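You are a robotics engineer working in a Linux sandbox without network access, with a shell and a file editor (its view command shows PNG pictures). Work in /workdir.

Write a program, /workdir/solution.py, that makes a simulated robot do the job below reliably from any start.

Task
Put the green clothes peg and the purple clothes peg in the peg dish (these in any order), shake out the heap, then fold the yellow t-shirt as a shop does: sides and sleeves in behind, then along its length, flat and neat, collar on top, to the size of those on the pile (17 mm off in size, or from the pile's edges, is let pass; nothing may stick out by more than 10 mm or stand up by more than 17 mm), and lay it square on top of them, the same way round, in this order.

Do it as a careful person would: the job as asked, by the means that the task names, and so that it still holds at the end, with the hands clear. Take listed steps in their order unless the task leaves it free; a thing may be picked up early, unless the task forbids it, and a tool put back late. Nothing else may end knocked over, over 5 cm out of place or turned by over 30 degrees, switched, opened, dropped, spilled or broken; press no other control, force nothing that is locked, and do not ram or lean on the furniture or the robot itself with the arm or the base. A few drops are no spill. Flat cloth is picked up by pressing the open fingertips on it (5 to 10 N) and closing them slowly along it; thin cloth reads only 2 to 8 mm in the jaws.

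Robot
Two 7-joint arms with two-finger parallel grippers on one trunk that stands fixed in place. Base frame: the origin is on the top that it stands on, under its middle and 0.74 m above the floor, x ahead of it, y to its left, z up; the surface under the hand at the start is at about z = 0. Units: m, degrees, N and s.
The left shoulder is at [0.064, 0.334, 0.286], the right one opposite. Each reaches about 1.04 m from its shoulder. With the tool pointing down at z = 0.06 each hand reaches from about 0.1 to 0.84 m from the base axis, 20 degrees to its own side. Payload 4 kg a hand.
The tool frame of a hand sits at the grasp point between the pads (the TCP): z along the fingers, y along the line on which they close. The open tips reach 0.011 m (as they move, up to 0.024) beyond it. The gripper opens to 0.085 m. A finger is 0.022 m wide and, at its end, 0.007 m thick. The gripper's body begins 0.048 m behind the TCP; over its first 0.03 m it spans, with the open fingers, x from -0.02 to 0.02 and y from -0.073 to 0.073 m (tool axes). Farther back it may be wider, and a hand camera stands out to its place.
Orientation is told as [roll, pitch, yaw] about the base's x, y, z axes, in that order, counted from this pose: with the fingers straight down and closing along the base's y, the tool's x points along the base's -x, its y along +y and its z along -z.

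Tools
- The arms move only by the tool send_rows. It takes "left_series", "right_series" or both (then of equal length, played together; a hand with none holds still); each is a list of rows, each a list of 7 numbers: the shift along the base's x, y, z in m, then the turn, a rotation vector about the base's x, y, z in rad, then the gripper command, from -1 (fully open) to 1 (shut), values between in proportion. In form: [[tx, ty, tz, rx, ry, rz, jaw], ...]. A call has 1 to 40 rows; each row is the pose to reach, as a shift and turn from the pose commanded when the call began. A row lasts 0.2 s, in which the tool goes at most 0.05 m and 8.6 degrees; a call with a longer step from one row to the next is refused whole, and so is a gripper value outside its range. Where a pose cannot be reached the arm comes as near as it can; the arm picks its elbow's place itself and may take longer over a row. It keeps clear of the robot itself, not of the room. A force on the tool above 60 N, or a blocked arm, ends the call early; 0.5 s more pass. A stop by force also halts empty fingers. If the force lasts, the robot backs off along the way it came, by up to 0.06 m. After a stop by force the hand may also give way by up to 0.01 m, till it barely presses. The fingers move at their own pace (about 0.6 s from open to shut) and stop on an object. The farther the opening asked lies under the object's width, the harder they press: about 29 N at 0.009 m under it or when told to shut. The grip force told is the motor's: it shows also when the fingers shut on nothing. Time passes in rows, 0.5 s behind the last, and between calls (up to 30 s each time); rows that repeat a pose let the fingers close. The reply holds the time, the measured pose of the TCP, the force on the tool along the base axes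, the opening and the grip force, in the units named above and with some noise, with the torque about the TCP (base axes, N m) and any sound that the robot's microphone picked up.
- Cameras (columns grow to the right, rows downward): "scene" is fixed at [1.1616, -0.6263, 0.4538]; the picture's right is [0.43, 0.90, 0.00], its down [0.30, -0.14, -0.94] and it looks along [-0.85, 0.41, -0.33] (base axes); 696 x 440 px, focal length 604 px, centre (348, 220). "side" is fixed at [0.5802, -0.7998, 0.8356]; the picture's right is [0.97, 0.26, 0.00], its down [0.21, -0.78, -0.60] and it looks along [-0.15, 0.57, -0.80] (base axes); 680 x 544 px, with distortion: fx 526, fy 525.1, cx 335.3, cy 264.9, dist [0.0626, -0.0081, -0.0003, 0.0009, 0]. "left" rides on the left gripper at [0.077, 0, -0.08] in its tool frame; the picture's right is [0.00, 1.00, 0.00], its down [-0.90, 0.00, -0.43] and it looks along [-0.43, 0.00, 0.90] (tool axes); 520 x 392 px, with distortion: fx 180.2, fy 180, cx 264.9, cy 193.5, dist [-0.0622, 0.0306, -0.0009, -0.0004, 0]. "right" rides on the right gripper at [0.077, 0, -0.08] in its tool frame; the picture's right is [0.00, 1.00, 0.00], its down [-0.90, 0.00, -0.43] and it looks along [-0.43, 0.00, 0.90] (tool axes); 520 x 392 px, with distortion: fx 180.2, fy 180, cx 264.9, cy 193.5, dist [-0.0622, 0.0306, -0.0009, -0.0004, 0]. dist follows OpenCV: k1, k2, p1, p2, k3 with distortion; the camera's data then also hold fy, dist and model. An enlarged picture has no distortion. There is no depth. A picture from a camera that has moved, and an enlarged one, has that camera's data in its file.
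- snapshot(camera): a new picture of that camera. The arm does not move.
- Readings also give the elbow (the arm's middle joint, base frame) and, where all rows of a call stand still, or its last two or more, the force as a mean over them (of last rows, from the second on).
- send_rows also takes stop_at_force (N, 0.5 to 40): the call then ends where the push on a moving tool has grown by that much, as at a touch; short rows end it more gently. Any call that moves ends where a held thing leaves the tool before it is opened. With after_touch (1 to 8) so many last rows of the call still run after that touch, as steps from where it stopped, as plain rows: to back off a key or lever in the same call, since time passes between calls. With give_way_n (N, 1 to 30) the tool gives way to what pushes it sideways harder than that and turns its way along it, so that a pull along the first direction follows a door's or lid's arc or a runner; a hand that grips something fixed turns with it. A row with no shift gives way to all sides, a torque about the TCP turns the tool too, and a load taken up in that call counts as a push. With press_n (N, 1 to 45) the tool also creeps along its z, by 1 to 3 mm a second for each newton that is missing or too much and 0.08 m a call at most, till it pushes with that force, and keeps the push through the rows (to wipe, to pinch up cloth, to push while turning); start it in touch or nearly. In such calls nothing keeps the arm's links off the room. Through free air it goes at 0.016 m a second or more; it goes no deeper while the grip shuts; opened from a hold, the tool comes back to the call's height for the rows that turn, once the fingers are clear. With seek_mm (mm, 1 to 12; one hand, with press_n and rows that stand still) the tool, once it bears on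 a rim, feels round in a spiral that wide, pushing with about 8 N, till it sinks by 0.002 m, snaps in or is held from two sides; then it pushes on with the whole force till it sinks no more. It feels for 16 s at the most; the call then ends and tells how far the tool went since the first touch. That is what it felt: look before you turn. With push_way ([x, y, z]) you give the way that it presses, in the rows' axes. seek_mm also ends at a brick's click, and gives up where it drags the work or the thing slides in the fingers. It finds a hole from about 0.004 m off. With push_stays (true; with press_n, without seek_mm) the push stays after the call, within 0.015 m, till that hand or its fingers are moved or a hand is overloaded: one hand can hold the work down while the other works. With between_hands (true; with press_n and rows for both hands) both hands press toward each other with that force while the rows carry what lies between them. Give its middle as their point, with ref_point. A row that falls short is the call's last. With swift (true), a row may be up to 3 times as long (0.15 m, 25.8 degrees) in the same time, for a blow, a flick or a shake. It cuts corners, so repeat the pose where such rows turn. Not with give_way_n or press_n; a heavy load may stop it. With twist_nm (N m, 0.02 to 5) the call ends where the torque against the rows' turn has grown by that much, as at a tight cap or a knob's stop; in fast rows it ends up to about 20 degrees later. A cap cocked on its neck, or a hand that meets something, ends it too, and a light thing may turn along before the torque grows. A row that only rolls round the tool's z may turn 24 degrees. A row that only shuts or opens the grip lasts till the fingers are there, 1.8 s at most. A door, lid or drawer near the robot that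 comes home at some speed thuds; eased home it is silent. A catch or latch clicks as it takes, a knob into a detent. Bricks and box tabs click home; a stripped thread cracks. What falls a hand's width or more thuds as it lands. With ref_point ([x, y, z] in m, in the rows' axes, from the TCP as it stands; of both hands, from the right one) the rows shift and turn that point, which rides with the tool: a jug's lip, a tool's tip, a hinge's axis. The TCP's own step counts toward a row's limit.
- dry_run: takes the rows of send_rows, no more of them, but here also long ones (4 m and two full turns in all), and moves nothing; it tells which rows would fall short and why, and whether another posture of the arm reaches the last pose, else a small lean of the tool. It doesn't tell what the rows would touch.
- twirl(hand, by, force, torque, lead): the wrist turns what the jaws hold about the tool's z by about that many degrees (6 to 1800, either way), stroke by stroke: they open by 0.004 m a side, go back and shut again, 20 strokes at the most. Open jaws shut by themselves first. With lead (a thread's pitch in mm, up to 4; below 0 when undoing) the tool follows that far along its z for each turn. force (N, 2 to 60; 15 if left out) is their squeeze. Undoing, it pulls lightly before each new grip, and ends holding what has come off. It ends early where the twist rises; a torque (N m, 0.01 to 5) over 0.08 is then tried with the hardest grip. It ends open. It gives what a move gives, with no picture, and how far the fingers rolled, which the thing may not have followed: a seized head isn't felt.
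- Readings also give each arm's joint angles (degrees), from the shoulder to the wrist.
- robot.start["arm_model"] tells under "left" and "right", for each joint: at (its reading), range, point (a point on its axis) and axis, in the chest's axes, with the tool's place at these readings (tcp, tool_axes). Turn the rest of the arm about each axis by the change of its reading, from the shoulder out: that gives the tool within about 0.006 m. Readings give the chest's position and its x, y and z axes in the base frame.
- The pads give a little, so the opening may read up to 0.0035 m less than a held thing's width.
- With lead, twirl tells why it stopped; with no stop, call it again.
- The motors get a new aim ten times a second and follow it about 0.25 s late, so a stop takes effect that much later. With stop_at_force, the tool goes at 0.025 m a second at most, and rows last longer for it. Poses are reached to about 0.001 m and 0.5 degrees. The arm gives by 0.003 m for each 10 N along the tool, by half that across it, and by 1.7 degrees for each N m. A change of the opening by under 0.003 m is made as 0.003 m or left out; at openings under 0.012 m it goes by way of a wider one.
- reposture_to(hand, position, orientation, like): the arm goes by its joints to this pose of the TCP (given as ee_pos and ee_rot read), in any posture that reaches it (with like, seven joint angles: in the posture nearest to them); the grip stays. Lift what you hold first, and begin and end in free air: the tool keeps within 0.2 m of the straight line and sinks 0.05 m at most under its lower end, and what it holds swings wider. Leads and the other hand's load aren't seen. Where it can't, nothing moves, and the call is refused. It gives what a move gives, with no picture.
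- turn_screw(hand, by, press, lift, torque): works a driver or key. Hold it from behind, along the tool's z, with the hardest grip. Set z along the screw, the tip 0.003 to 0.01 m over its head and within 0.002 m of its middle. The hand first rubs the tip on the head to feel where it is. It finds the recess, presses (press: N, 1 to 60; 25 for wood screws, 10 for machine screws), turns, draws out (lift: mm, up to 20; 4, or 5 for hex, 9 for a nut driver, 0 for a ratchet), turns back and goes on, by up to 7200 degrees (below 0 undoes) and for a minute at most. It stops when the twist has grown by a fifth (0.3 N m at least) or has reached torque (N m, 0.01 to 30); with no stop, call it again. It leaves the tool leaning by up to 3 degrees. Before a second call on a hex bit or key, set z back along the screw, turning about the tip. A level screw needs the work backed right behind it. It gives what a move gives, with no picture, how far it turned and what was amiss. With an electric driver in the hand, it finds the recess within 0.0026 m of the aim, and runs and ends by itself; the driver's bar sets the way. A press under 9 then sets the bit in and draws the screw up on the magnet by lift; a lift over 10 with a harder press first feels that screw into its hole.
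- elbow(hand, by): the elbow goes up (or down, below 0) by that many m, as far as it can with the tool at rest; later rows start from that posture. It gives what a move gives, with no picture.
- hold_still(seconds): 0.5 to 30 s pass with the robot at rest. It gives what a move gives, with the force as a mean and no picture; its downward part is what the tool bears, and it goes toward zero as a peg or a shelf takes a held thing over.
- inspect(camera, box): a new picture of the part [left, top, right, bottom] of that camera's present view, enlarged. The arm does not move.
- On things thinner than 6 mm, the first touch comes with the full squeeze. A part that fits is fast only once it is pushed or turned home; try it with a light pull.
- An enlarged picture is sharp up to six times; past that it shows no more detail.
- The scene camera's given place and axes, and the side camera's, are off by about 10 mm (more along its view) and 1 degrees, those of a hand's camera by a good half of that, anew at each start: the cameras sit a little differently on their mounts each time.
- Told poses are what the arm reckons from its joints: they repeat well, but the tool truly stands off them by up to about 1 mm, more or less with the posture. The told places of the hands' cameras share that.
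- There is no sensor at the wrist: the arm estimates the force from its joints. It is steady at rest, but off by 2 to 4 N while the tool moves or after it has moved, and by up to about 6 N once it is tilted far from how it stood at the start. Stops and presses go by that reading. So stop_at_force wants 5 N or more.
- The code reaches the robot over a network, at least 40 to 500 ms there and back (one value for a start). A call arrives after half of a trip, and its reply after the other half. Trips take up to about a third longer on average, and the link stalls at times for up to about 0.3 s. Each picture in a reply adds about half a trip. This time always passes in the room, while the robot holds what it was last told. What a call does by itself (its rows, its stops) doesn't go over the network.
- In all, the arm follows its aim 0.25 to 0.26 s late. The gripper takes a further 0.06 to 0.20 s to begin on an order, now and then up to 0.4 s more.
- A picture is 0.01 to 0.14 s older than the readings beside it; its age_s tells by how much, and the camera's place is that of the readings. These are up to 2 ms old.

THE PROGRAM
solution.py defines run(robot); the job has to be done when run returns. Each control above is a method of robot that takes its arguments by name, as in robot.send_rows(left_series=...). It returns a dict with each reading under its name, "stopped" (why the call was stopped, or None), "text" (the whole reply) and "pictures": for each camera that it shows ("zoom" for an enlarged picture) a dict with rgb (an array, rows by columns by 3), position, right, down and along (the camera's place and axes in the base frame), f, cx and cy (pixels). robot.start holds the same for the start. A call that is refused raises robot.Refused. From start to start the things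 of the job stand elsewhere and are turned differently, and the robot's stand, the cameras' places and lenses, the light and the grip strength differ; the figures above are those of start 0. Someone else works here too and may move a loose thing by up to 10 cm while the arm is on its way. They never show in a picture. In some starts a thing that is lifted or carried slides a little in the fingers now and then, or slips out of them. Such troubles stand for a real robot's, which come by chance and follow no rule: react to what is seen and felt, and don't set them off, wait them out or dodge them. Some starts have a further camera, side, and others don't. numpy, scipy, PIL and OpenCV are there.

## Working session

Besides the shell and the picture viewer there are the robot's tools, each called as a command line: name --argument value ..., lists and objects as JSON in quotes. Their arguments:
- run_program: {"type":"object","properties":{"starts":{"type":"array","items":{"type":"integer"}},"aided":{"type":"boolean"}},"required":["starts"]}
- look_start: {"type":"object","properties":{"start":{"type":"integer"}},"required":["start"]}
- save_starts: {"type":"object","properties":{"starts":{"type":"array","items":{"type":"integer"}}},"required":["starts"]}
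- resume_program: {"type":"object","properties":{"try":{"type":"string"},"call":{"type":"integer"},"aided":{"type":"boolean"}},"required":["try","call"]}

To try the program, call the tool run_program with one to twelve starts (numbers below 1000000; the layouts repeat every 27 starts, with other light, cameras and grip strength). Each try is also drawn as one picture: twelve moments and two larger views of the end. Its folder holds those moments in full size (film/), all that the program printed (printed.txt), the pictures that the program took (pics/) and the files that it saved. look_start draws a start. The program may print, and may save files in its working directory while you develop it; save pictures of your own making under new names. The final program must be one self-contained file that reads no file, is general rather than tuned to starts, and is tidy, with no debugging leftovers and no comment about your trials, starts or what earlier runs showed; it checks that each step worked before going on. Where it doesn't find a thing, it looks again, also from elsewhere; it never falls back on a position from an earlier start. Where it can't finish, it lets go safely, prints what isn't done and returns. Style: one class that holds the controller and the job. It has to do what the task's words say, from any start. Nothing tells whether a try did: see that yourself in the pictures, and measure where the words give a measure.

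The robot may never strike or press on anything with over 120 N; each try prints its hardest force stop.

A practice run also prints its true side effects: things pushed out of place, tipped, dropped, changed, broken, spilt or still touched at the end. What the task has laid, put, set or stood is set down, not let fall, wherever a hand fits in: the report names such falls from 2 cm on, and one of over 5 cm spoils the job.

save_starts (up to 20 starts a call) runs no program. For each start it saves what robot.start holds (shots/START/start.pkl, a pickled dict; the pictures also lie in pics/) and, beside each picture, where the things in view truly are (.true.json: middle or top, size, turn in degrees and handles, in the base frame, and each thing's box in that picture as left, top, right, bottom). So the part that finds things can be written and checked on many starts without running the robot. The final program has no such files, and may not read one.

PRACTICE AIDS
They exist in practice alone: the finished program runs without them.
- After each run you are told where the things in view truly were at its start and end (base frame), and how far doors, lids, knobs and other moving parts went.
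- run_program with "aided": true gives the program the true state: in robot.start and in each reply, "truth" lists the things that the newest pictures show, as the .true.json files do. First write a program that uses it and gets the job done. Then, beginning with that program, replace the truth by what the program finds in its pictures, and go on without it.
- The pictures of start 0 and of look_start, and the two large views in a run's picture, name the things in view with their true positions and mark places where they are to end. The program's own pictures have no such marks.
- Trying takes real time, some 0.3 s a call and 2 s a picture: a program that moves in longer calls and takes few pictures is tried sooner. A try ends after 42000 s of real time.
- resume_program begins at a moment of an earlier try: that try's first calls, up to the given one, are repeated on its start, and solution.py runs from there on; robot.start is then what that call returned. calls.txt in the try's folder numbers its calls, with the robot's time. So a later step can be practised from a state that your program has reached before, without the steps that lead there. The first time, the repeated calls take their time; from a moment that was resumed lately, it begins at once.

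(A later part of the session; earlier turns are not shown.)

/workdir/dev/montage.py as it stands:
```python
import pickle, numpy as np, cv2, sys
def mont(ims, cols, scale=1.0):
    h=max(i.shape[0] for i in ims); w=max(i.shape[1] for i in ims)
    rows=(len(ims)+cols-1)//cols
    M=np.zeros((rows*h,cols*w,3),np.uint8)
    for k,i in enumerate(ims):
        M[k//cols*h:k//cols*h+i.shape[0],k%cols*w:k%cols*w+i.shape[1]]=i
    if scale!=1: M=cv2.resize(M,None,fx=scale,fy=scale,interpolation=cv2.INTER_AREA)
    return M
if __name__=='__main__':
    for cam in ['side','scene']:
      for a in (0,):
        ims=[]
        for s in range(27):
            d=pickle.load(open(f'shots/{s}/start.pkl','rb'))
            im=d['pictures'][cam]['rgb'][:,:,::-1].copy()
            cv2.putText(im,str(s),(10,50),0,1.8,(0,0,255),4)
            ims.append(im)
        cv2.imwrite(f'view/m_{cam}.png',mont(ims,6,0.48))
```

View /workdir/view/cat.png

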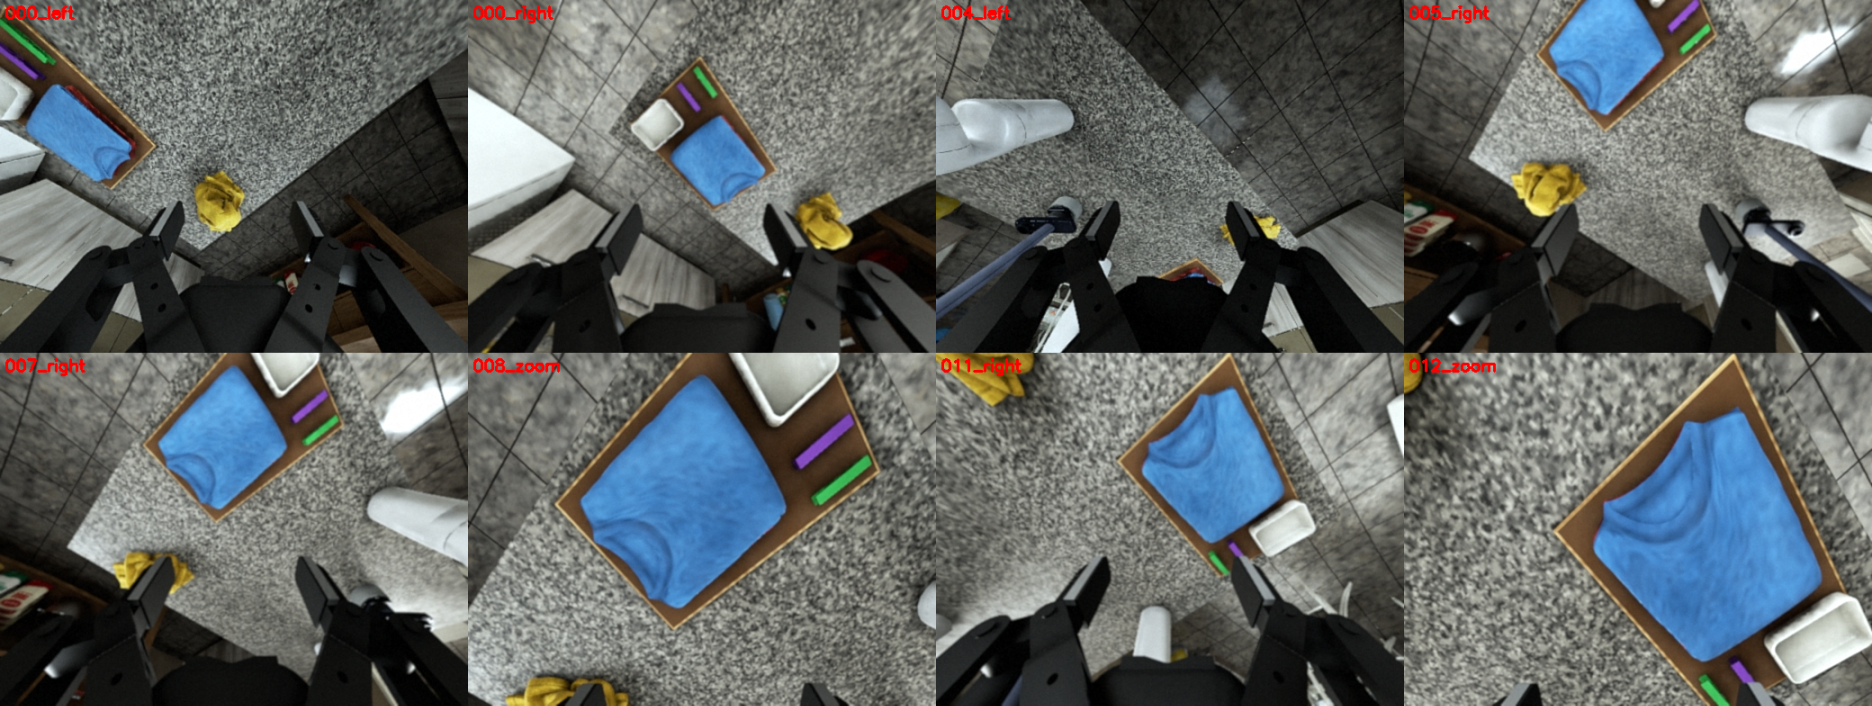

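```bash
cd /workdir; ls; ls dev runs; wc -l dev/*.py; cat dev/core.py
```

```text
dev
pics
runs
shots
solution.py
start0
view
dev:
base.py
cat.py
core.py
e1.py
e2.py
e3.py
e4.py
fake.py
geo.py
montage.py
sol_e2.py
tops.py
truths.py

runs:
003_start1
004_start0
004_start13
004_start19
004_start2
004_start20
004_start21
004_start24
004_start26
004_start4
004_start5
004_start7
004_start8
005_start10
005_start118
005_start145
005_start37
005_start64
005_start91
006_start10
006_start118
006_start145
006_start37
006_start64
006_start91
007_start10
008_start37
009_start91
010_start91
  105 dev/base.py
    7 dev/cat.py
  141 dev/core.py
   39 dev/e1.py
   58 dev/e2.py
   64 dev/e3.py
   71 dev/e4.py
   30 dev/fake.py
   33 dev/geo.py
   19 dev/montage.py
  163 dev/sol_e2.py
   17 dev/tops.py
   16 dev/truths.py
  763 total
import itertools, time, os
import numpy as np, cv2
from scipy.spatial.transform import Rotation
HANDS = ('left', 'right')
SHOULDER = {'left': np.array([0.06, 0.33, 0.286]), 'right': np.array([0.06, -0.33, 0.286])}
UPPER_ARM, FOREARM, HAND = 0.421, 0.314, 0.333
OPEN = 0.085
# balls (x, y, z, radius) round a hand, in its tool axes from the fingertips
HAND_BALLS = np.array([[0, 0, -0.035, 0.022], [0, 0.032, -0.08, 0.026], [0, -0.032, -0.08, 0.026],
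                       [0, 0, -0.125, 0.042], [0, 0, -0.18, 0.045], [0, 0, -0.25, 0.047], [0, 0, -0.325, 0.058],
                       [0.08, 0, -0.108, 0.028], [-0.055, 0.025, -0.175, 0.024], [-0.055, -0.025, -0.175, 0.024]])
TRUNK_BALLS = np.array([[-0.1 * z, 0, z, 0.045 if z < 0.1 else 0.03] for z in np.arange(0.03, 0.9, 0.06)]
                       + [[0.06, y, z, 0.05 if z < 0.2 else 0.062] for y in (-0.33, 0.33) for z in (0.04, 0.12, 0.2, 0.286)])
def unit(v): return np.asarray(v, float) / max(np.linalg.norm(v), 1e-9)
def heading(v): return np.degrees(np.arctan2(v[1], v[0]))
def toward(a): return np.array([np.cos(np.radians(a)), np.sin(np.radians(a))])
def wrap(a): return (a + 180) % 360 - 180
def pose(xy, z, closing, gap=0.0, lean=(0, 0)): return np.array([xy[0], xy[1], z, lean[0], lean[1], closing - 90, gap], float)
def turn_of(p):
    p = np.asarray(p); zero = np.zeros(p.shape[:-1])
    return Rotation.from_rotvec(np.stack([p[..., 4], -p[..., 3], zero], -1), degrees=True) * Rotation.from_rotvec(np.stack([zero, zero, p[..., 5]], -1), degrees=True)
def tool_axes(p): return turn_of(p).as_matrix() * [-1, 1, -1]
def tip_reach(gap): return np.interp(gap, [0, 0.02, 0.04, 0.06, 0.085], [0.0243, 0.0236, 0.0215, 0.0179, 0.011])
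def tcp_of(p): return p[:3] - tool_axes(p)[:, 2] * tip_reach(p[6])
def overlap(a, b):
    d = np.linalg.norm(a[..., :, None, :3] - b[..., None, :, :3], axis=-1) - a[..., :, None, 3] - b[..., None, :, 3]
    return np.maximum(0.022 - d.min((-1, -2)), 0)
def arm_model(hand, poses):
    """how far each pose is from what the arm can do (m), and the balls round the arm"""
    axes, shoulder = tool_axes(poses), SHOULDER[hand]
    wrist = poses[:, :3] - HAND * axes[:, :, 2]
    v = wrist - shoulder
    d, r = np.linalg.norm(v, axis=1), np.hypot(v[:, 0], v[:, 1]) + 1e-9
    pitch = np.arctan2(v[:, 2], r) + np.arccos(np.clip((d * d + UPPER_ARM ** 2 - FOREARM ** 2) / (2 * d * UPPER_ARM), -1, 1))
    elbow = shoulder + UPPER_ARM * np.c_[v[:, :2] * (np.cos(pitch) / r)[:, None], np.sin(pitch)]
    fore = (wrist - elbow) / np.linalg.norm(wrist - elbow, axis=1)[:, None]
    bend = np.degrees(np.arccos(np.clip((fore * axes[:, :, 2]).sum(1), -1, 1)))
    hinge = np.cross(fore, axes[:, :, 2])
    hinge *= (np.sign(hinge[:, 1] * v[:, 0] - hinge[:, 0] * v[:, 1]) / (np.linalg.norm(hinge, axis=1) + 1e-9))[:, None]
    roll = np.degrees(np.arccos(np.clip(-(hinge * axes[:, :, 1]).sum(1), -1, 1)))
    centres = np.concatenate([poses[:, None, :3] + HAND_BALLS[:, :3] @ axes.transpose(0, 2, 1),
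                              np.stack([wrist + (elbow - wrist) * k for k in (0.25, 0.5, 0.75, 1)] + [elbow + (shoulder - elbow) * k for k in (0.2, 0.4, 0.6)], 1)], 1)
    radii = np.r_[HAND_BALLS[:, 3], 0.045, 0.045, 0.048, 0.06, 0.048, 0.048, 0.048]
    balls = np.concatenate([centres, np.broadcast_to(radii[:, None], centres.shape[:2] + (1,))], 2)
    lack = np.maximum([d - 0.712, 0.262 - d, 0.14 - r, 0.002 * (bend - 108), 0.002 * (12 - bend), 0.002 * (roll - 160),
                       0.012 - (balls[:, 1:, 2] - radii[1:]).min(1)], 0).sum(0)
    return lack + overlap(balls, TRUNK_BALLS), balls
LEANS = np.array([(x, y) for x in range(-48, 49, 6) for y in range(-48, 49, 6) if np.hypot(x, y) < 50], float)
def ease(poses, firm):
    """the least leans that let the hands take these poses together; firm: keep both fingertips level"""
    best = {}
    for hand, p in poses.items():
        tries = np.tile(p, (len(LEANS), 1)); tries[:, 3:5] += LEANS @ [toward(p[5] + 90), toward(p[5])]
        lack, balls = arm_model(hand, tries)
        cost = 40 * lack + np.hypot(*LEANS.T) / 300 + (np.abs(LEANS[:, 0]) / 15 + np.hypot(*LEANS.T) / 300 if firm else 0)
        keep = np.argsort(cost)[:40 if len(poses) > 1 else 1]
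        best[hand] = tries[keep], cost[keep], balls[keep]
    if len(best) == 1: return best[hand][1][0], {hand: best[hand][0][0]}
    (pl, cl, bl), (pr, cr, br) = best['left'], best['right']
    if overlap(bl[0], br[0]) == 0: return cl[0] + cr[0], {'left': pl[0], 'right': pr[0]}
    cost = cl[:, None] + cr[None] + 40 * overlap(bl[:, None], br[None])
    i, j = np.unravel_index(cost.argmin(), cost.shape)
    return cost[i, j], {'left': pl[i], 'right': pr[j]}
def between(path, step=0.04, turn=10):
    out = [path[0]]
    for a, b in zip(path, path[1:]):
        n = int(max(max(np.linalg.norm(b[h][:3] - a[h][:3]) / step, np.linalg.norm(b[h][3:6] - a[h][3:6]) / turn) for h in a) + 1)
        out += [{h: a[h] + (b[h] - a[h]) * k / n for h in a} for k in range(1, n + 1)]
    return out
def strain(path):
    dense = between(path)
    arms = [arm_model(h, np.array([p[h] for p in dense])) for h in dense[0]]
    return (sum(a[0] for a in arms) + (overlap(arms[0][1], arms[1][1]) if len(arms) > 1 else 0)).max()
def options(tracks, hands=HANDS):
    """every way of sharing the tracks among the hands, the easiest first: (cost, path)"""
    found = []
    for names in itertools.permutations(hands, len(tracks)):
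        for flips in itertools.product((0, 180), repeat=len(tracks)):
            turned = {}
            for hand, track, flip in zip(names, tracks, flips):
                t = np.array(track, float)
                out = np.array([heading(p[:2] - SHOULDER[hand][:2]) for p in t])
                t[:, 5] += (t[0, 5] + flip - out[0]) % 360 + out[0] - t[0, 5]
                turned[hand] = t if np.abs(t[:, 5] - out - 180).max() < 175 else None
            if any(t is None for t in turned.values()): continue
            eased = [ease({h: t[k] for h, t in turned.items()}, k == 0) for k in range(len(tracks[0]))]
            path = [e[1] for e in eased]
            rolled = sum(np.abs(t[:, 5] - [heading(p[:2] - SHOULDER[h][:2]) for p in t] - 180).max() for h, t in turned.items())
            found.append((sum(e[0] for e in eased) + 40 * strain(path) + rolled / 5000, path))
    return sorted(found, key=lambda f: f[0])
def changed(p, d=(0, 0, 0), **new):
    p = p.copy(); p[:3] += d
    for k, v in new.items(): p[dict(xy=slice(0, 2), z=2, lean=slice(3, 5), yaw=5, gap=6)[k]] = v
    return p
REST = {'left': pose((0.40, 0.30), 0.34, 270, OPEN), 'right': pose((0.40, -0.30), 0.34, 270, OPEN)}
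class Core:
    def __init__(s, robot):
        s.robot = robot; s.last = s.seen = robot.start; s.at = {}; s.t0 = time.time(); s.file = open('log.txt', 'w')
        for h in HANDS: s.sync(h, 0 if s.last[h + '_grasp_force'] > 3 and s.last[h + '_finger_gap'] < 0.03 else s.last[h + '_finger_gap'])
    def say(s, *a): print(f"[{time.time() - s.t0:.0f}s t={s.last['time']}]", *a, file=s.file, flush=True)
    def sync(s, h, gap):
        turn = Rotation.from_euler('xyz', s.last[h + '_ee_rot'], degrees=True); z = turn.apply([0, 0, -1])
        lean = unit(z[:2]) * np.degrees(np.arccos(min(-z[2], 1)))
        p = np.array([*(s.last[h + '_ee_pos'] + z * tip_reach(gap)), *lean, 0, gap])
        p[5] = (turn_of(p).inv() * turn).as_rotvec(degrees=True)[2]
        near = s.at[h][5] if h in s.at else heading(p[:2] - SHOULDER[h][:2]) + 180
        p[5] = near + wrap(p[5] - near); s.at[h] = p
    def rows(s, poses):
        return {h + '_series': [[*map(float, tcp_of(p[h]) - tcp_of(s.at[h])), *map(float, (turn_of(p[h]) * turn_of(s.at[h]).inv()).as_rotvec()), float(np.clip(1 - 2 * p[h][6] / OPEN, -1, 1))] for p in poses] for h in poses[0]}
    def move(s, path, tag='', step=0.046, chunk=16, **how):
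        hands = [h for h in HANDS if any(h in p for p in path)]; full = [{h: s.at[h] for h in hands}]
        for p in path: full.append({**full[-1], **p})
        k = 3 if how.get('swift') else 1
        poses = between(full, step * k, 8.0 * k)[1:]
        for part in np.array_split(np.arange(len(poses)), -(-len(poses) // chunk)):
            s.last = r = s.robot.send_rows(**s.rows([poses[i] for i in part]), **how); short = False
            for h in hands:
                s.at[h] = poses[part[-1]][h].copy(); off = np.linalg.norm(tcp_of(s.at[h]) - r[h + '_ee_pos']) > 0.015 or 'out of reach' in r['text']
                if off or r['stopped']: s.sync(h, s.at[h][6]); short = True
            s.say(tag, *[f"{h[0]} {r[h + '_ee_pos']} F{r[h + '_wrist_force']} g{r[h + '_finger_gap']}/{r[h + '_grasp_force']}" for h in hands], (r['stopped'] or '')[:90], [l[:200] for l in r['text'].split('\n') if 'reach' in l or 'angles' in l] if short else '')
            if short: return False
        return True
    def reachable(s, path):
        dense = between([{h: s.at[h] for h in path[0]}] + path, 0.15, 40)[1:]
        text = s.robot.dry_run(**s.rows(dense[:40]))['text']; s.say('dry', text[:300])
        return 'short' not in text
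    def truth(s, name='yellow t-shirt'):
        for x in s.seen.get('truth') or []:
            if x['name'] == name and 'centre' in x: return x
    def snap(s, c):
        s.seen = s.robot.snapshot(camera=c); return s.seen['pictures'][c]
    def zoom(s, c, box):
        s.seen = s.robot.inspect(camera=c, box=[int(b) for b in box]); return s.seen['pictures']['zoom']
    def zoom_on(s, c, point, size):
        pic = s.robot.start['pictures'].get(c) or s.fixed.get(c) or s.fixed.setdefault(c, s.snap(c))
        d = np.array(point) - pic['position']; z = d @ pic['along']; u, v = pic['cx'] + pic['f'] * (d @ pic['right']) / z, pic['cy'] + pic['f'] * (d @ pic['down']) / z
        w = pic['f'] * size / z / 2; H, W = pic['rgb'].shape[:2]
        box = [max(u - w, 0), max(v - w * 0.75, 0), min(u + w, W), min(v + w * 0.75, H)]
        if box[2] - box[0] > 10 and box[3] - box[1] > 10: return s.zoom(c, box)
    fixed = {}
    def tell(s): s.say('T', {k: v for k, v in (s.truth() or {}).items() if k not in ('name', 'box')})
```

```bash
cd /workdir; cat dev/e4.py; cat dev/base.py; cat dev/geo.py
```

```text
class Exp(Core):
    def go(s, goal):
        now = dict(s.at); end = {**now, **goal}
        ways = [[end]] + [[{**now, h: end[h]}, end] for h in HANDS] + [[{**now, h: REST[h]}, {**end, h: REST[h]}, end] for h in HANDS]
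        way = min(ways, key=lambda w: strain([now] + w) + 0.001 * len(w)); s.say('go', len(way), strain([now] + way))
        s.move(way, 'go', chunk=40) or s.move([end], 'go again', chunk=40)
    def take(s, tracks, gap, inward, hands=HANDS, low=0.001, probe=False):
        for cost, path in options(tracks, hands)[:1]:
            s.say('plan', round(cost, 2), [{h: p.round(3).tolist() for h, p in w.items()} for w in path])
        grip = path[0]; inward = np.array([*inward, 0])
        def at(g, up):
            out = {}
            for h, p in grip.items():
                a = tool_axes(p); out[h] = changed(p, -inward * (g / 2 + 0.001) + [0, 0, up + abs(a[2, 0]) * 0.011 + abs(a[2, 1]) * (g / 2 + 0.004)], gap=g)
            return out
        s.go(ease({**{h: REST[h] for h in HANDS}, **at(gap, 0.08)}, False)[1])
        if probe:
            for z in (0.014, 0.010, 0.007, 0.004, 0.002):
                s.move([at(gap, z + 0.01), at(gap, z)] if z > 0.012 else [at(gap, z)], f'down {z}'); low = z
                if max(s.last[h + '_wrist_force'][2] for h in grip) > 12: break
        else: s.move([at(gap, 0.02), at(gap, low), at(gap, low)], 'down')
        s.move([at(gap * k, low) for k in (0.7, 0.4, 0.15, 0, 0)], 'pinch')
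        return path
    def leave(s, hands, gap=0.022, away=(0, 0)):
        s.move([{h: changed(s.at[h], gap=gap) for h in hands}], 'open')
        s.move([{h: changed(s.at[h], [*away, 0.02]) for h in hands}, {h: changed(s.at[h], [*away, 0.10]) for h in hands}], 'up')
    def look(s, c, size):
        s.go(ease({'left': pose(c + [-0.03, 0.10], 0.37, 340, OPEN), 'right': REST['right']}, False)[1])
        s.zoom('left', [150, 40, 390, 225]); s.zoom_on('side', [*c, 0], size); s.zoom_on('scene', [*c, 0], size); s.tell()
    def press(s, points, closing, z, gap=0.0):
        cost, path = options([[pose(p, z, closing, gap)] for p in points])[0]; w = path[0]
        s.go(ease({**REST, **{h: changed(p, z=z + 0.08) for h, p in w.items()}}, False)[1])
        s.move([{h: changed(p, z=z + 0.04) for h, p in w.items()}, w, w], 'press', step=0.025)
        s.move([{h: changed(p, z=z + 0.09) for h, p in w.items()}], 'up')
def run(robot):
    s = Exp(robot); A = 39.8; f = toward(A); r = toward(A - 90); o = np.array([0.27, -0.003])
    P = lambda x, y: o + r * x + f * y
    def side_fold(points, line, sg, gap):
        tracks = []
        for x, y in points:
            R = abs(x - line); t = [pose(P(x, y), 0, A - 90)]
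            for a, up in ((50, 0.7), (95, 0.85), (140, 0.55), (180, 0)):
                t.append(pose(P(line + sg * R * np.cos(np.radians(a)), y), 0.010 * a / 180 + R * up * 0.9, A - 90, 0, r * sg * 30 * max(a - 90, 0) / 90))
            tracks.append(t)
        path = s.take(tracks, gap, -r * sg)
        s.move(path[1:], 'fold', step=0.035)
        s.leave(HANDS, away=-r * sg * 0.012); s.look(P(0, 0.21), 0.5)
    side_fold([(-0.138, 0.004), (-0.220, 0.312)], -0.100, -1, 0.028)
    s.press([P(-0.087, 0.385)], A - 90, 0.003); s.zoom_on('side', [*P(-0.05, 0.37), 0], 0.25); s.zoom_on('scene', [*P(-0.05, 0.37), 0], 0.25); s.tell()
    side_fold([(0.127, 0.004), (0.18, 0.295)], 0.086, 1, 0.026)
    tracks = []
    for x in (-0.075, 0.061):
        y0, y1 = 0.010, 0.388; R = (y1 - y0) / 2; t = [pose(P(x, y0), 0, A)]
        for a, up in ((35, 0.45), (70, 0.72), (110, 0.68), (150, 0.35), (180, 0)):
            t.append(pose(P(x, y0 + R - R * np.cos(np.radians(a))), 0.03 * a / 180 + R * up, A, 0, -f * 15 * max(a - 90, 0) / 90))
        tracks.append(t)
    path = s.take(tracks, 0.032, f, low=0.002)
    s.move(path[1:3], 'fold', step=0.04); s.zoom_on('scene', [*P(0, 0.2), 0.08], 0.6)
    s.move(path[3:], 'fold', step=0.035)
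    s.leave(HANDS, away=f * 0.012); s.look(P(0, 0.31), 0.35)
    t = s.truth(); c = np.array(t['corners'])[:, :2]; fold = np.sort((c - o) @ f)[:2].mean(); mid = ((c - o) @ r).mean(); s.say('fold', fold, mid)
    pile = np.array([0.583, -0.127]); B = -88; d = toward(B); e = toward(B - 90); end = pile + d * (0.114 - 0.02); tracks = []
    for x in (-0.068, 0.068):
        tracks.append([pose(P(mid + x, fold + 0.028), 0, A), pose(P(mid + x, fold + 0.07), 0.13, A), pose(P(mid + x, fold + 0.15), 0.25, A),
                       pose(np.array([0.52, 0.14]) + toward(A - 64 - 90) * x, 0.28, A - 64)]
                      + [pose(end - d * back + e * x, 0.054 + up, B, 0, -d * lean) for back, up, lean in ((0.25, 0.225, 0), (0.205, 0.21, 0), (0.13, 0.15, 5), (0.05, 0.07, 10), (0, 0.014, 15))])
    path = s.take(tracks, 0.05, f, probe=True); s.zoom_on('scene', [*P(0, 0.25), 0], 0.35)
    s.move(path[1:3], 'lift', step=0.035); s.zoom_on('side', [*P(0, 0.33), 0.12], 0.45); s.zoom_on('scene', [*P(0, 0.33), 0.12], 0.45)
    s.move(path[3:5], 'turn', step=0.035); s.zoom_on('side', [*path[4]['right'][:2], 0.15], 0.45); s.zoom_on('scene', [*path[4]['right'][:2], 0.15], 0.45); s.tell()
    s.move(path[5:], 'lay', step=0.03); s.zoom_on('scene', [*pile, 0.06], 0.4)
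    s.leave(HANDS, 0.035, d * 0.01); s.look(pile, 0.35)
import numpy as np, cv2, time, os, sys
from scipy.spatial.transform import Rotation as Rot
HANDS=('left','right')
SH={'left':np.array([.06,.33]),'right':np.array([.06,-.33])}
def az(h,p): d=np.array(p[:2])-SH[h]; return np.degrees(np.arctan2(d[1],d[0]))
def like(h,p,yaw):
    a=az(h,p); rel=(yaw-a)%360
    return [float(x) for x in ([-a,15,0,90,0,75,180-rel] if h=='left' else [a,15,0,90,0,75,rel-180])]
def rot(q): return Rot.from_rotvec([q[4],-q[3],0],degrees=True)*Rot.from_euler('z',q[5],degrees=True)
def unit(v): v=np.array(v,float); return v/np.linalg.norm(v)
def ang(v): return np.degrees(np.arctan2(v[1],v[0]))
def dirv(a): return np.array([np.cos(np.radians(a)),np.sin(np.radians(a))])
def ext(g): return float(np.interp(g,[0,.02,.04,.06,.085],[.0243,.0236,.0215,.0179,.011]))
def tool_z(lean):
    a=np.radians(np.linalg.norm(lean)); t=np.array(lean)/max(np.linalg.norm(lean),1e-9)
    return np.array([*(t*np.sin(a)),-np.cos(a)])
def reach_ok(h,p,lean):
    z=tool_z(lean); w=np.array(p)-0.3095*z-[*SH[h],0.2858]; d=np.linalg.norm(w); r=np.hypot(w[0],w[1])
    if not 0.262<d<0.712 or r<0.1: return False
    el=np.arctan2(w[2],r)-np.arccos((d*d+.3143**2-.4208**2)/(2*d*.3143))
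    f=np.array([w[0]/r*np.cos(el),w[1]/r*np.cos(el),np.sin(el)])
    return np.degrees(np.arccos(f@z))<108
def auto_lean(h,p,lean):
    out=unit(np.array(p[:2])-SH[h])
    for a in range(0,70,1):
        for sg in(1,-1):
            if reach_ok(h,p,lean+out*a*sg): return lean+out*a*sg
    print('unreachable',h,p); return lean
class Base:
    def __init__(s,robot):
        s.robot=robot; s.last=s.seen=robot.start; s.q={}; s.t0=time.time()
        for h in HANDS:
            s.q[h]=np.zeros(7); s.sync(h); g=s.last[h+'_finger_gap']; s.q[h][6]=0 if s.last[h+'_grasp_force']>10 else g
    def sync(s,h):
        R=Rot.from_euler('xyz',s.last[h+'_ee_rot'],degrees=True); z=R.apply([0,0,1])
        ax=np.cross([0,0,1],z); n=np.linalg.norm(ax); lean=ax/max(n,1e-9)*np.arctan2(n,z[2])
        yaw=(Rot.from_rotvec(lean).inv()*R).as_euler('xyz',degrees=True)[2]
        j=s.last[h+'_joint angles']; p=s.last[h+'_ee_pos']
        est=az(h,p)+(180-j[6] if h=='left' else 180+j[6])
        yaw+=360*np.round((est-yaw)/360)
        s.q[h][:6]=[*p,-np.degrees(lean[1]),np.degrees(lean[0]),yaw]
    def truth(s,name='yellow t-shirt'):
        t=s.seen.get('truth')
        if isinstance(t,dict): t=t.get('things')
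        for x in t or []:
            if x['name']==name and 'centre' in x: return x
    def log(s,tag,hands=HANDS):
        r=s.last
        print(f"[{time.time()-s.t0:.0f}s t={r['time']}] {tag}",*[f"{h[0]} {r[h+'_ee_pos']} F{r[h+'_wrist_force']} g{r[h+'_finger_gap']}/{r[h+'_grasp_force']}" for h in hands],(r['stopped'] or '')[:70],flush=True)
    def move(s,segs,tag='',step=0.048,turn=8.2,chunk=22,**kw):
        """segs: list of dict(left=q,right=q,n=rows); q may be dict of changes"""
        if kw.get('swift'): step,turn=step*3,turn*3
        hands=[h for h in HANDS if any(h in g for g in segs)]
        cur={h:s.q[h].copy() for h in hands}; rows={h:[] for h in hands}
        for g in segs:
            new={h:s.goal(cur[h],g.get(h)) for h in hands}; n=g.get('n',1)
            for h in hands:
                if h in g and 'lean' in g[h]: new[h][3:5]=auto_lean(h,new[h][:3],new[h][3:5])
            for h in hands:
                d=new[h]-cur[h]
                n=max(n,int(np.ceil(np.linalg.norm(d[:3])/g.get('step',step)-1e-9)),int(np.ceil(np.linalg.norm(d[3:6])/turn-1e-9)))
            for h in hands:
                for k in range(1,n+1):
                    q=cur[h]+(new[h]-cur[h])*k/n
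                    if not g.get('ramp'): q[6]=new[h][6]
                    rows[h].append(q)
            cur=new
        N=len(rows[hands[0]])
        M=int(np.ceil(N/np.ceil(N/chunk)))
        for a in range(0,N,M):
            args={h+'_series':[[*map(float,q[:3]-s.q[h][:3]),*map(float,(rot(q)*rot(s.q[h]).inv()).as_rotvec()),float(np.clip(1-2*q[6]/.085,-1,1))] for q in rows[h][a:a+M]] for h in hands}
            s.last=r=s.robot.send_rows(**args,**kw)
            for h in hands:
                s.q[h]=rows[h][a:a+M][-1].copy(); err=np.linalg.norm(s.q[h][:3]-r[h+'_ee_pos'])
                if r['stopped'] or 'press_n' in kw or err>0.012:
                    if err>0.012: print('  off by',h,round(err,3),[l for l in r['text'].split(chr(10)) if 'short' in l or 'angles' in l])
                    s.sync(h)
            s.log(tag,hands)
            if r['stopped']: break
        return r
    def goal(s,q,c):
        q=q.copy()
        if c is None: return q
        for k,v in c.items():
            if k=='p': q[:len(v)]=v
            elif k=='d': q[:len(v)]+=v
            elif k=='z': q[2]=v
            elif k=='lean': q[3:5]=v
            elif k=='yaw': q[5]=v
            elif k=='gap': q[6]=v
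        return q
    def yaw_for(s,h,p,close_dir,prefer):
        a=az(h,p); c=[close_dir-90+180*k for k in range(-3,5)]
        c=[y for y in c if 15<y-a<345]
        return min(c,key=lambda y:abs(y-prefer))
    def home(s):
        for h,p,yaw in (('left',[0.40,0.30,0.35],270),('right',[0.40,-0.30,0.35],90)):
            s.last=s.robot.reposture_to(hand=h,position=p,orientation=[0,0,(yaw+180)%360-180],like=like(h,p,yaw)); s.sync(h)
    def snap(s,c):
        r=s.robot.snapshot(camera=c); s.seen=r; return r['pictures'][c]
    def zoom(s,c,box):
        r=s.robot.inspect(camera=c,box=[int(b) for b in box]); s.seen=r; return r['pictures']['zoom']
    def tell(s):
        t=s.truth()
        if t: print('   T',{k:t[k] for k in('own_corners','neck','lies_open','top_z')},flush=True)
import numpy as np, cv2
def project(pic,P):
    P=np.asarray(P,float); d=P-np.asarray(pic['position'])
    z=d@np.asarray(pic['along']); zz=np.where(z>1e-3,z,1e-3)
    x=d@np.asarray(pic['right'])/zz; y=d@np.asarray(pic['down'])/zz
    r2=x*x+y*y
    ok=(z>1e-3)&(r2<4)
    if pic.get('dist') is not None:
        k1,k2,p1,p2,k3=pic['dist']
        k=1+k1*r2+k2*r2**2+k3*r2**3
        x,y=x*k+2*p1*x*y+p2*(r2+2*x*x), y*k+p1*(r2+2*y*y)+2*p2*x*y
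    u=pic['f']*x+pic['cx']; v=pic.get('fy',pic['f'])*y+pic['cy']
    return np.where(ok,u,-1e4),np.where(ok,v,-1e4)
def topview(pic,x0,x1,y0,y1,res,z=0):
    xs=np.arange(x1,x0,-res); ys=np.arange(y1,y0,-res)
    X,Y=np.meshgrid(xs,ys,indexing='ij')
    u,v=project(pic,np.stack([X,Y,np.full_like(X,z)],-1))
    return cv2.remap(pic['rgb'],u.astype('f4'),v.astype('f4'),cv2.INTER_LINEAR)
import json
def load(f):
    d=json.load(open(f[:-4]+'.json')); d={k:(np.array(v) if isinstance(v,list) else v) for k,v in d.items()}
    d['rgb']=cv2.imread(f)[:,:,::-1].copy(); return d
def frameview(pic,o,a,x0,x1,y0,y1,res,z=0.004,grid=0.05):
    """view in a frame at o whose +y points along angle a"""
    f=np.array([np.cos(np.radians(a)),np.sin(np.radians(a))]); r=np.array([f[1],-f[0]])
    X,Y=np.meshgrid(np.arange(x0,x1,res),np.arange(y1,y0,-res))
    P=np.array(o)+X[...,None]*r+Y[...,None]*f
    u,v=project(pic,np.concatenate([P,np.full(X.shape+(1,),z)],-1))
    im=cv2.remap(pic['rgb'],u.astype('f4'),v.astype('f4'),cv2.INTER_CUBIC)[:,:,::-1].copy()
    if grid:
      for x in np.arange(np.ceil(x0/grid)*grid,x1,grid):
        for y in np.arange(np.ceil(y0/grid)*grid,y1,grid): cv2.circle(im,(int(round((x-x0)/res)),int(round((y1-y)/res))),2,(255,0,0) if abs(x)>1e-6 and abs(y)>1e-6 else (0,0,255),-1)
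    return im
```

View /workdir/start0/pics/000_side.png

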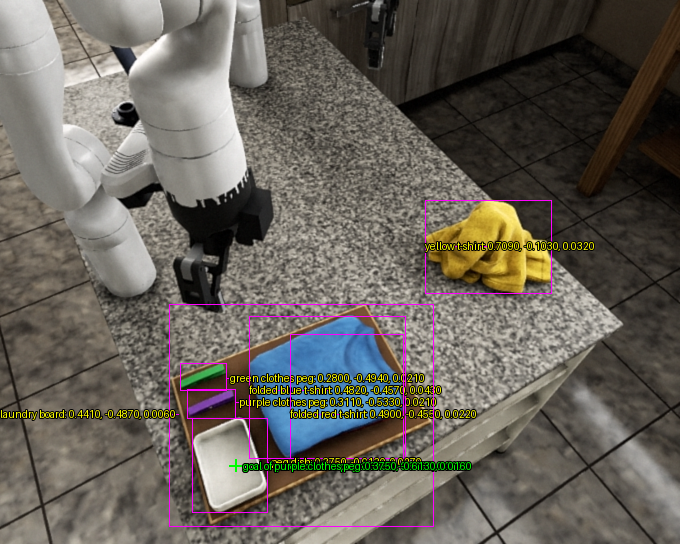

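```bash
cd /workdir; cat dev/e2.py; cat dev/fake.py; cat dev/truths.py; cat dev/cat.py; ls runs/004_start0 runs/004_start0/pics; cat runs/004_start0/calls.txt | head -30; ls runs/010_start91/pics
```

```text
def pinch(b,pts,dirs,gap,prefer,ramp=False,leans=None,tip=0.001):
    yaw={h:b.yaw_for(h,pts[h],dirs[h],prefer[h]) for h in pts}
    ln={h:auto_lean(h,[*pts[h],0.03],np.array(leans[h]) if leans else np.zeros(2)) for h in pts}
    def at(h,g,up):
        q=np.array([0,0,0,*ln[h],yaw[h]]); M=rot(q).as_matrix(); z=tool_z(ln[h])
        low=abs(M[2,0])*0.011+abs(M[2,1])*(g/2+0.004)
        return np.array([*pts[h],tip+low+up])-z*ext(g)
    b.move([{h:dict(p=at(h,gap,0.14),yaw=yaw[h],gap=gap,lean=ln[h]) for h in pts}],'over',chunk=40)
    b.move([{h:dict(p=at(h,gap,0.02)) for h in pts},dict({h:dict(p=at(h,gap,0)) for h in pts},n=2)],'down')
    if ramp: b.move([{h:dict(gap=g,p=at(h,g,dz)) for h in pts} for g,dz in((gap*.75,-.001),(gap*.5,.001),(gap*.25,-.001),(0,.001),(0,0))],'pinch')
    else: b.move([{h:dict(gap=0,p=at(h,0,0)) for h in pts}],'pinch')
def pair(m,u,half,z,**k):
    return dict(left=dict(p=[*(m+u*half),z],**k),right=dict(p=[*(m-u*half),z],**k))
def look(b,p):
    b.move([dict(left=dict(gap=0.03),right=dict(gap=0.03))],'open')
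    b.move([dict(left=dict(d=[0,0,0.09]),right=dict(d=[0,0,0.09])),
            dict(left=dict(p=[*p,0.38],yaw=250,gap=0.085,lean=[0,0]),right=dict(p=[0.33,-0.33,0.25],lean=[0,0]))],'clear',chunk=40)
    b.snap('side'); b.tell(); b.zoom('left',[110,10,420,240])
def run(robot):
    V=(int(os.getcwd().split('start')[-1])//27)%6
    b=Base(robot); y=b.truth(); oc=np.array(y['own_corners'])[:,:2]; b.home()
    C,D=oc[2],oc[3]; u=unit(C-D)
    along=V in(1,3,5); inset=[.012,.005,.012,.005,.012,.008][V]; gap=[.04,.03,.04,.03,.06,.03][V]
    pts={'left':C-u*inset,'right':D+u*inset}
    dirs={h:ang(u)+(0 if along else 90) for h in HANDS}
    pinch(b,pts,dirs,gap,{'left':ang(u)+180 if not along else ang(u)+90,'right':ang(u)+ (0 if not along else 90)},ramp=V in(2,3),leans={'left':-u*15,'right':u*15} if V==5 else None)
    both=lambda d,n=1:dict(left=dict(d=d),right=dict(d=d),n=n)
    mid=(pts['left']+pts['right'])/2; A=12; a=dirv(A); n=dirv(A+90); rotn=A+90-ang(u)
    g=pair(np.array([0.5,0.16]),n,0.19,0.46,lean=a*20)
    for h in HANDS: g[h]['yaw']=b.q[h][5]+rotn
    b.move([pair(mid,u,0.13,0.14),g],'lift')
    b.move([dict(left=dict(d=n*0.06),right=dict(d=-n*0.06))],'stretch',stop_at_force=5)
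    tips={h:b.q[h][:3]+tool_z(b.q[h][3:5])*0.024 for h in HANDS}; span=np.linalg.norm(tips['left']-tips['right']); print('span',span)
    b.snap('side'); b.tell()
    sh=[*(-a*0.09),0] if V<3 else [0,0,-0.09]; sh=np.array(sh)
    b.move([dict(left=dict(d=-n*0.008),right=dict(d=n*0.008))]+[both(sh),both(sh*0),both(-sh),both(sh*0)]*2+[both(sh*0,2)],'shake',swift=True)
    b.snap('side'); b.snap('scene'); b.tell()
    half=span/2-0.012
    b.move([pair(np.array([0.56,0.19]),n,half,0.40,lean=a*25),pair(np.array([0.45,0.13]),n,half,0.27,lean=a*20),pair(np.array([0.31,0.04]),n,half,0.06,lean=[0,0])],'lay')
    look(b,[0.45,0.2])
    t=b.truth(); oc=np.array(t['own_corners'])[:,:2]
    H={'left':oc[1],'right':oc[0]}; w=unit(H['left']-H['right']); f=np.array([w[1],-w[0]]); print('hem',np.linalg.norm(H['left']-H['right']))
    if V%3==0: pts={'left':H['left']-w*.013-f*.012,'right':H['right']+w*.013-f*.012}; dirs={h:ang(f) for h in HANDS}; gap=.035
    if V%3==1: pts={'left':H['left']-w*.02-f*.025,'right':H['right']+w*.02-f*.025}; dirs={h:ang(f) for h in HANDS}; gap=.035
    if V%3==2: pts={'left':H['left']-w*.013-f*.013,'right':H['right']+w*.013-f*.013}; dirs={'left':ang(f)-45,'right':ang(f)+45}; gap=.04
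    pinch(b,pts,dirs,gap,{'left':ang(w)+180,'right':ang(w)},ramp=V>=3)
    b.snap('left'); b.snap('right')
    A=40; a=dirv(A); n=dirv(A+90); rotn=A+90-ang(w); half=np.linalg.norm(pts['left']-pts['right'])/2
    g=pair(np.array([0.48,0.19]),n,half,0.49,lean=a*35)
    for h in HANDS: g[h]['yaw']=b.q[h][5]+rotn
    b.move([both([0,0,0.04]),g],'lift')
    b.move([dict(left=dict(d=n*0.025),right=dict(d=-n*0.025))],'stretch',stop_at_force=4)
    tips={h:b.q[h][:3]+tool_z(b.q[h][3:5])*0.024 for h in HANDS}; span=np.linalg.norm(tips['left']-tips['right']); print('span',span); half=span/2-0.004
    b.snap('side'); b.snap('scene'); b.tell()
    e=np.array([0.24,-0.01])
    b.move([pair(e+a*0.44,n,half,0.47,lean=a*40),pair(e+a*0.32,n,half,0.33,lean=a*35),pair(e+a*0.05,n,half,0.06,lean=a*30),pair(e,n,half,0.03,lean=a*30)],'lay')
    look(b,[0.42,0.2]); b.zoom('left',[190,10,340,125]); b.zoom('left',[190,115,340,230])
    print('.'*1400)
"""kinematic stand-in for the robot: checks that a script runs and that its rows are legal"""
import pickle,json,sys,os,runpy,numpy as np
from scipy.spatial.transform import Rotation as Rot
class Fake:
    class Refused(Exception): pass
    def __init__(s,n,**over):
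        s.start=pickle.load(open(f'/workdir/shots/{n}/start.pkl','rb')); s.start['truth']=json.load(open(f'/workdir/shots/{n}/pics/000_side.true.json'))['things']; s.start.update(over)
        s.st=dict(s.start); s.t=0
    def out(s): r=dict(s.st); r['time']=round(s.t,1); return r
    def send_rows(s,**k):
        for h in('left','right'):
            rows=k.get(h+'_series')
            if rows is None: continue
            assert 1<=len(rows)<=40
            R=np.array([[0]*7]+rows,float); m=3 if k.get('swift') else 1
            assert np.linalg.norm(np.diff(R[:,:3],axis=0),axis=1).max()<=0.05*m
            Q=Rot.from_rotvec(R[:,3:6]); assert np.degrees((Q[1:]*Q[:-1].inv()).magnitude()).max()<=8.6*m
            s.st[h+'_ee_pos']=np.round(s.st[h+'_ee_pos']+R[-1,:3],4).tolist()
            s.st[h+'_ee_rot']=(Q[-1]*Rot.from_euler('xyz',s.st[h+'_ee_rot'],degrees=True)).as_euler('xyz',degrees=True).tolist(); n=len(rows)
        s.t+=n*0.2+0.6; return s.out()
    def dry_run(s,**k): return dict(text='fine')
    def reposture_to(s,hand,position,orientation,like=None):
        s.st[hand+'_ee_pos']=position; s.st[hand+'_ee_rot']=orientation; s.st[hand+'_joint angles']=like; return s.out()
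    def snapshot(s,camera): return s.out()
    def inspect(s,camera,box): r=s.out(); r['pictures']={'zoom':r['pictures'][camera]}; return r
    def hold_still(s,seconds): return s.out()
if __name__=='__main__':
    for a in sys.argv[2:]:
        d=f'/tmp/x_start{a}'; os.makedirs(d,exist_ok=True); os.chdir(d)
        runpy.run_path('/workdir/solution.py')['run'](Fake(int(sys.argv[1])))
import json,glob,numpy as np
def things(n):
    T={}
    for m in (n%27,n%27+27):
      for f in sorted(glob.glob(f'/workdir/shots/{m}/pics/000_*.true.json')):
        for t in json.load(open(f))['things']:
            if 'centre' in t: T[t['name']]=t
    return T
if __name__=='__main__':
  for n in range(27):
    T=things(n); b=T.get('folded blue t-shirt') or T.get('folded red t-shirt') or T.get('laundry board')
    if not b: print(n,list(T)); continue
    y=T.get('yellow t-shirt'); c=np.array(b['centre'][:2]); a=np.radians(b['yaw']+90); f=np.array([np.cos(a),np.sin(a)]); r=np.array([f[1],-f[0]])
    L=np.array([.06,.33]); d=lambda p:np.linalg.norm(p-L)
    oc=np.array(y['own_corners'])[:,:2]; u=oc[2]-oc[3]
    if n>12: print(n,b['name'][:11],c,b['yaw'],'| foldend L near/far %.2f %.2f  collarend %.2f %.2f'%(d(c-f*.1-r*.07),d(c-f*.1+r*.07),d(c+f*.1-r*.07),d(c+f*.1+r*.07)),'| heap',y['centre'][:2],'C-D %.0f'%np.degrees(np.arctan2(u[1],u[0])),'dish',T.get('peg dish',{'centre':[0,0]})['centre'][:2])
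import sys,cv2; sys.path.insert(0,'/workdir/dev')
from montage import mont
cols=int(sys.argv[1]); sc=float(sys.argv[2])
ims=[]
for f in sys.argv[3:]:
    im=cv2.imread(f); cv2.putText(im,f.split('/')[-1][:-4],(5,20),0,0.6,(0,0,255),2); ims.append(im)
cv2.imwrite('/workdir/view/cat.png',mont(ims,cols,sc))
runs/004_start0:
calls.txt
film
film.png
pics
printed.txt
solution.py

runs/004_start0/pics:
000_left.json
000_left.png
000_right.json
000_right.png
000_scene.json
000_scene.png
000_side.json
000_side.png
004_left.json
004_left.png
005_right.json
005_right.png
007_right.json
007_right.png
008_zoom.json
008_zoom.png
011_right.json
011_right.png
012_zoom.json
012_zoom.png
1 12.3 s reposture_to
2 15.8 s reposture_to
3 15.8 s snapshot
4 15.9 s snapshot
5 17.3 s send_rows
6 17.3 s snapshot
7 17.4 s inspect
8 20.4 s send_rows
9 20.5 s snapshot
10 20.6 s inspect
044_zoom.json
044_zoom.png
055_zoom.json
055_zoom.png
056_side.json
056_side.png
057_zoom.json
057_zoom.png
058_scene.json
058_scene.png
059_zoom.json
059_zoom.png
064_zoom.json
064_zoom.png
065_zoom.json
065_zoom.png
075_zoom.json
075_zoom.png
076_zoom.json
076_zoom.png
077_zoom.json
077_zoom.png
083_zoom.json
083_zoom.png
090_zoom.json
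090_zoom.png
091_zoom.json
091_zoom.png
092_zoom.json
092_zoom.png
101_zoom.json
101_zoom.png
104_zoom.json
104_zoom.png
105_zoom.json
105_zoom.png
108_zoom.json
108_zoom.png
109_zoom.json
109_zoom.png
112_zoom.json
112_zoom.png
116_zoom.json
116_zoom.png
117_zoom.json
117_zoom.png
118_zoom.json
118_zoom.png
```

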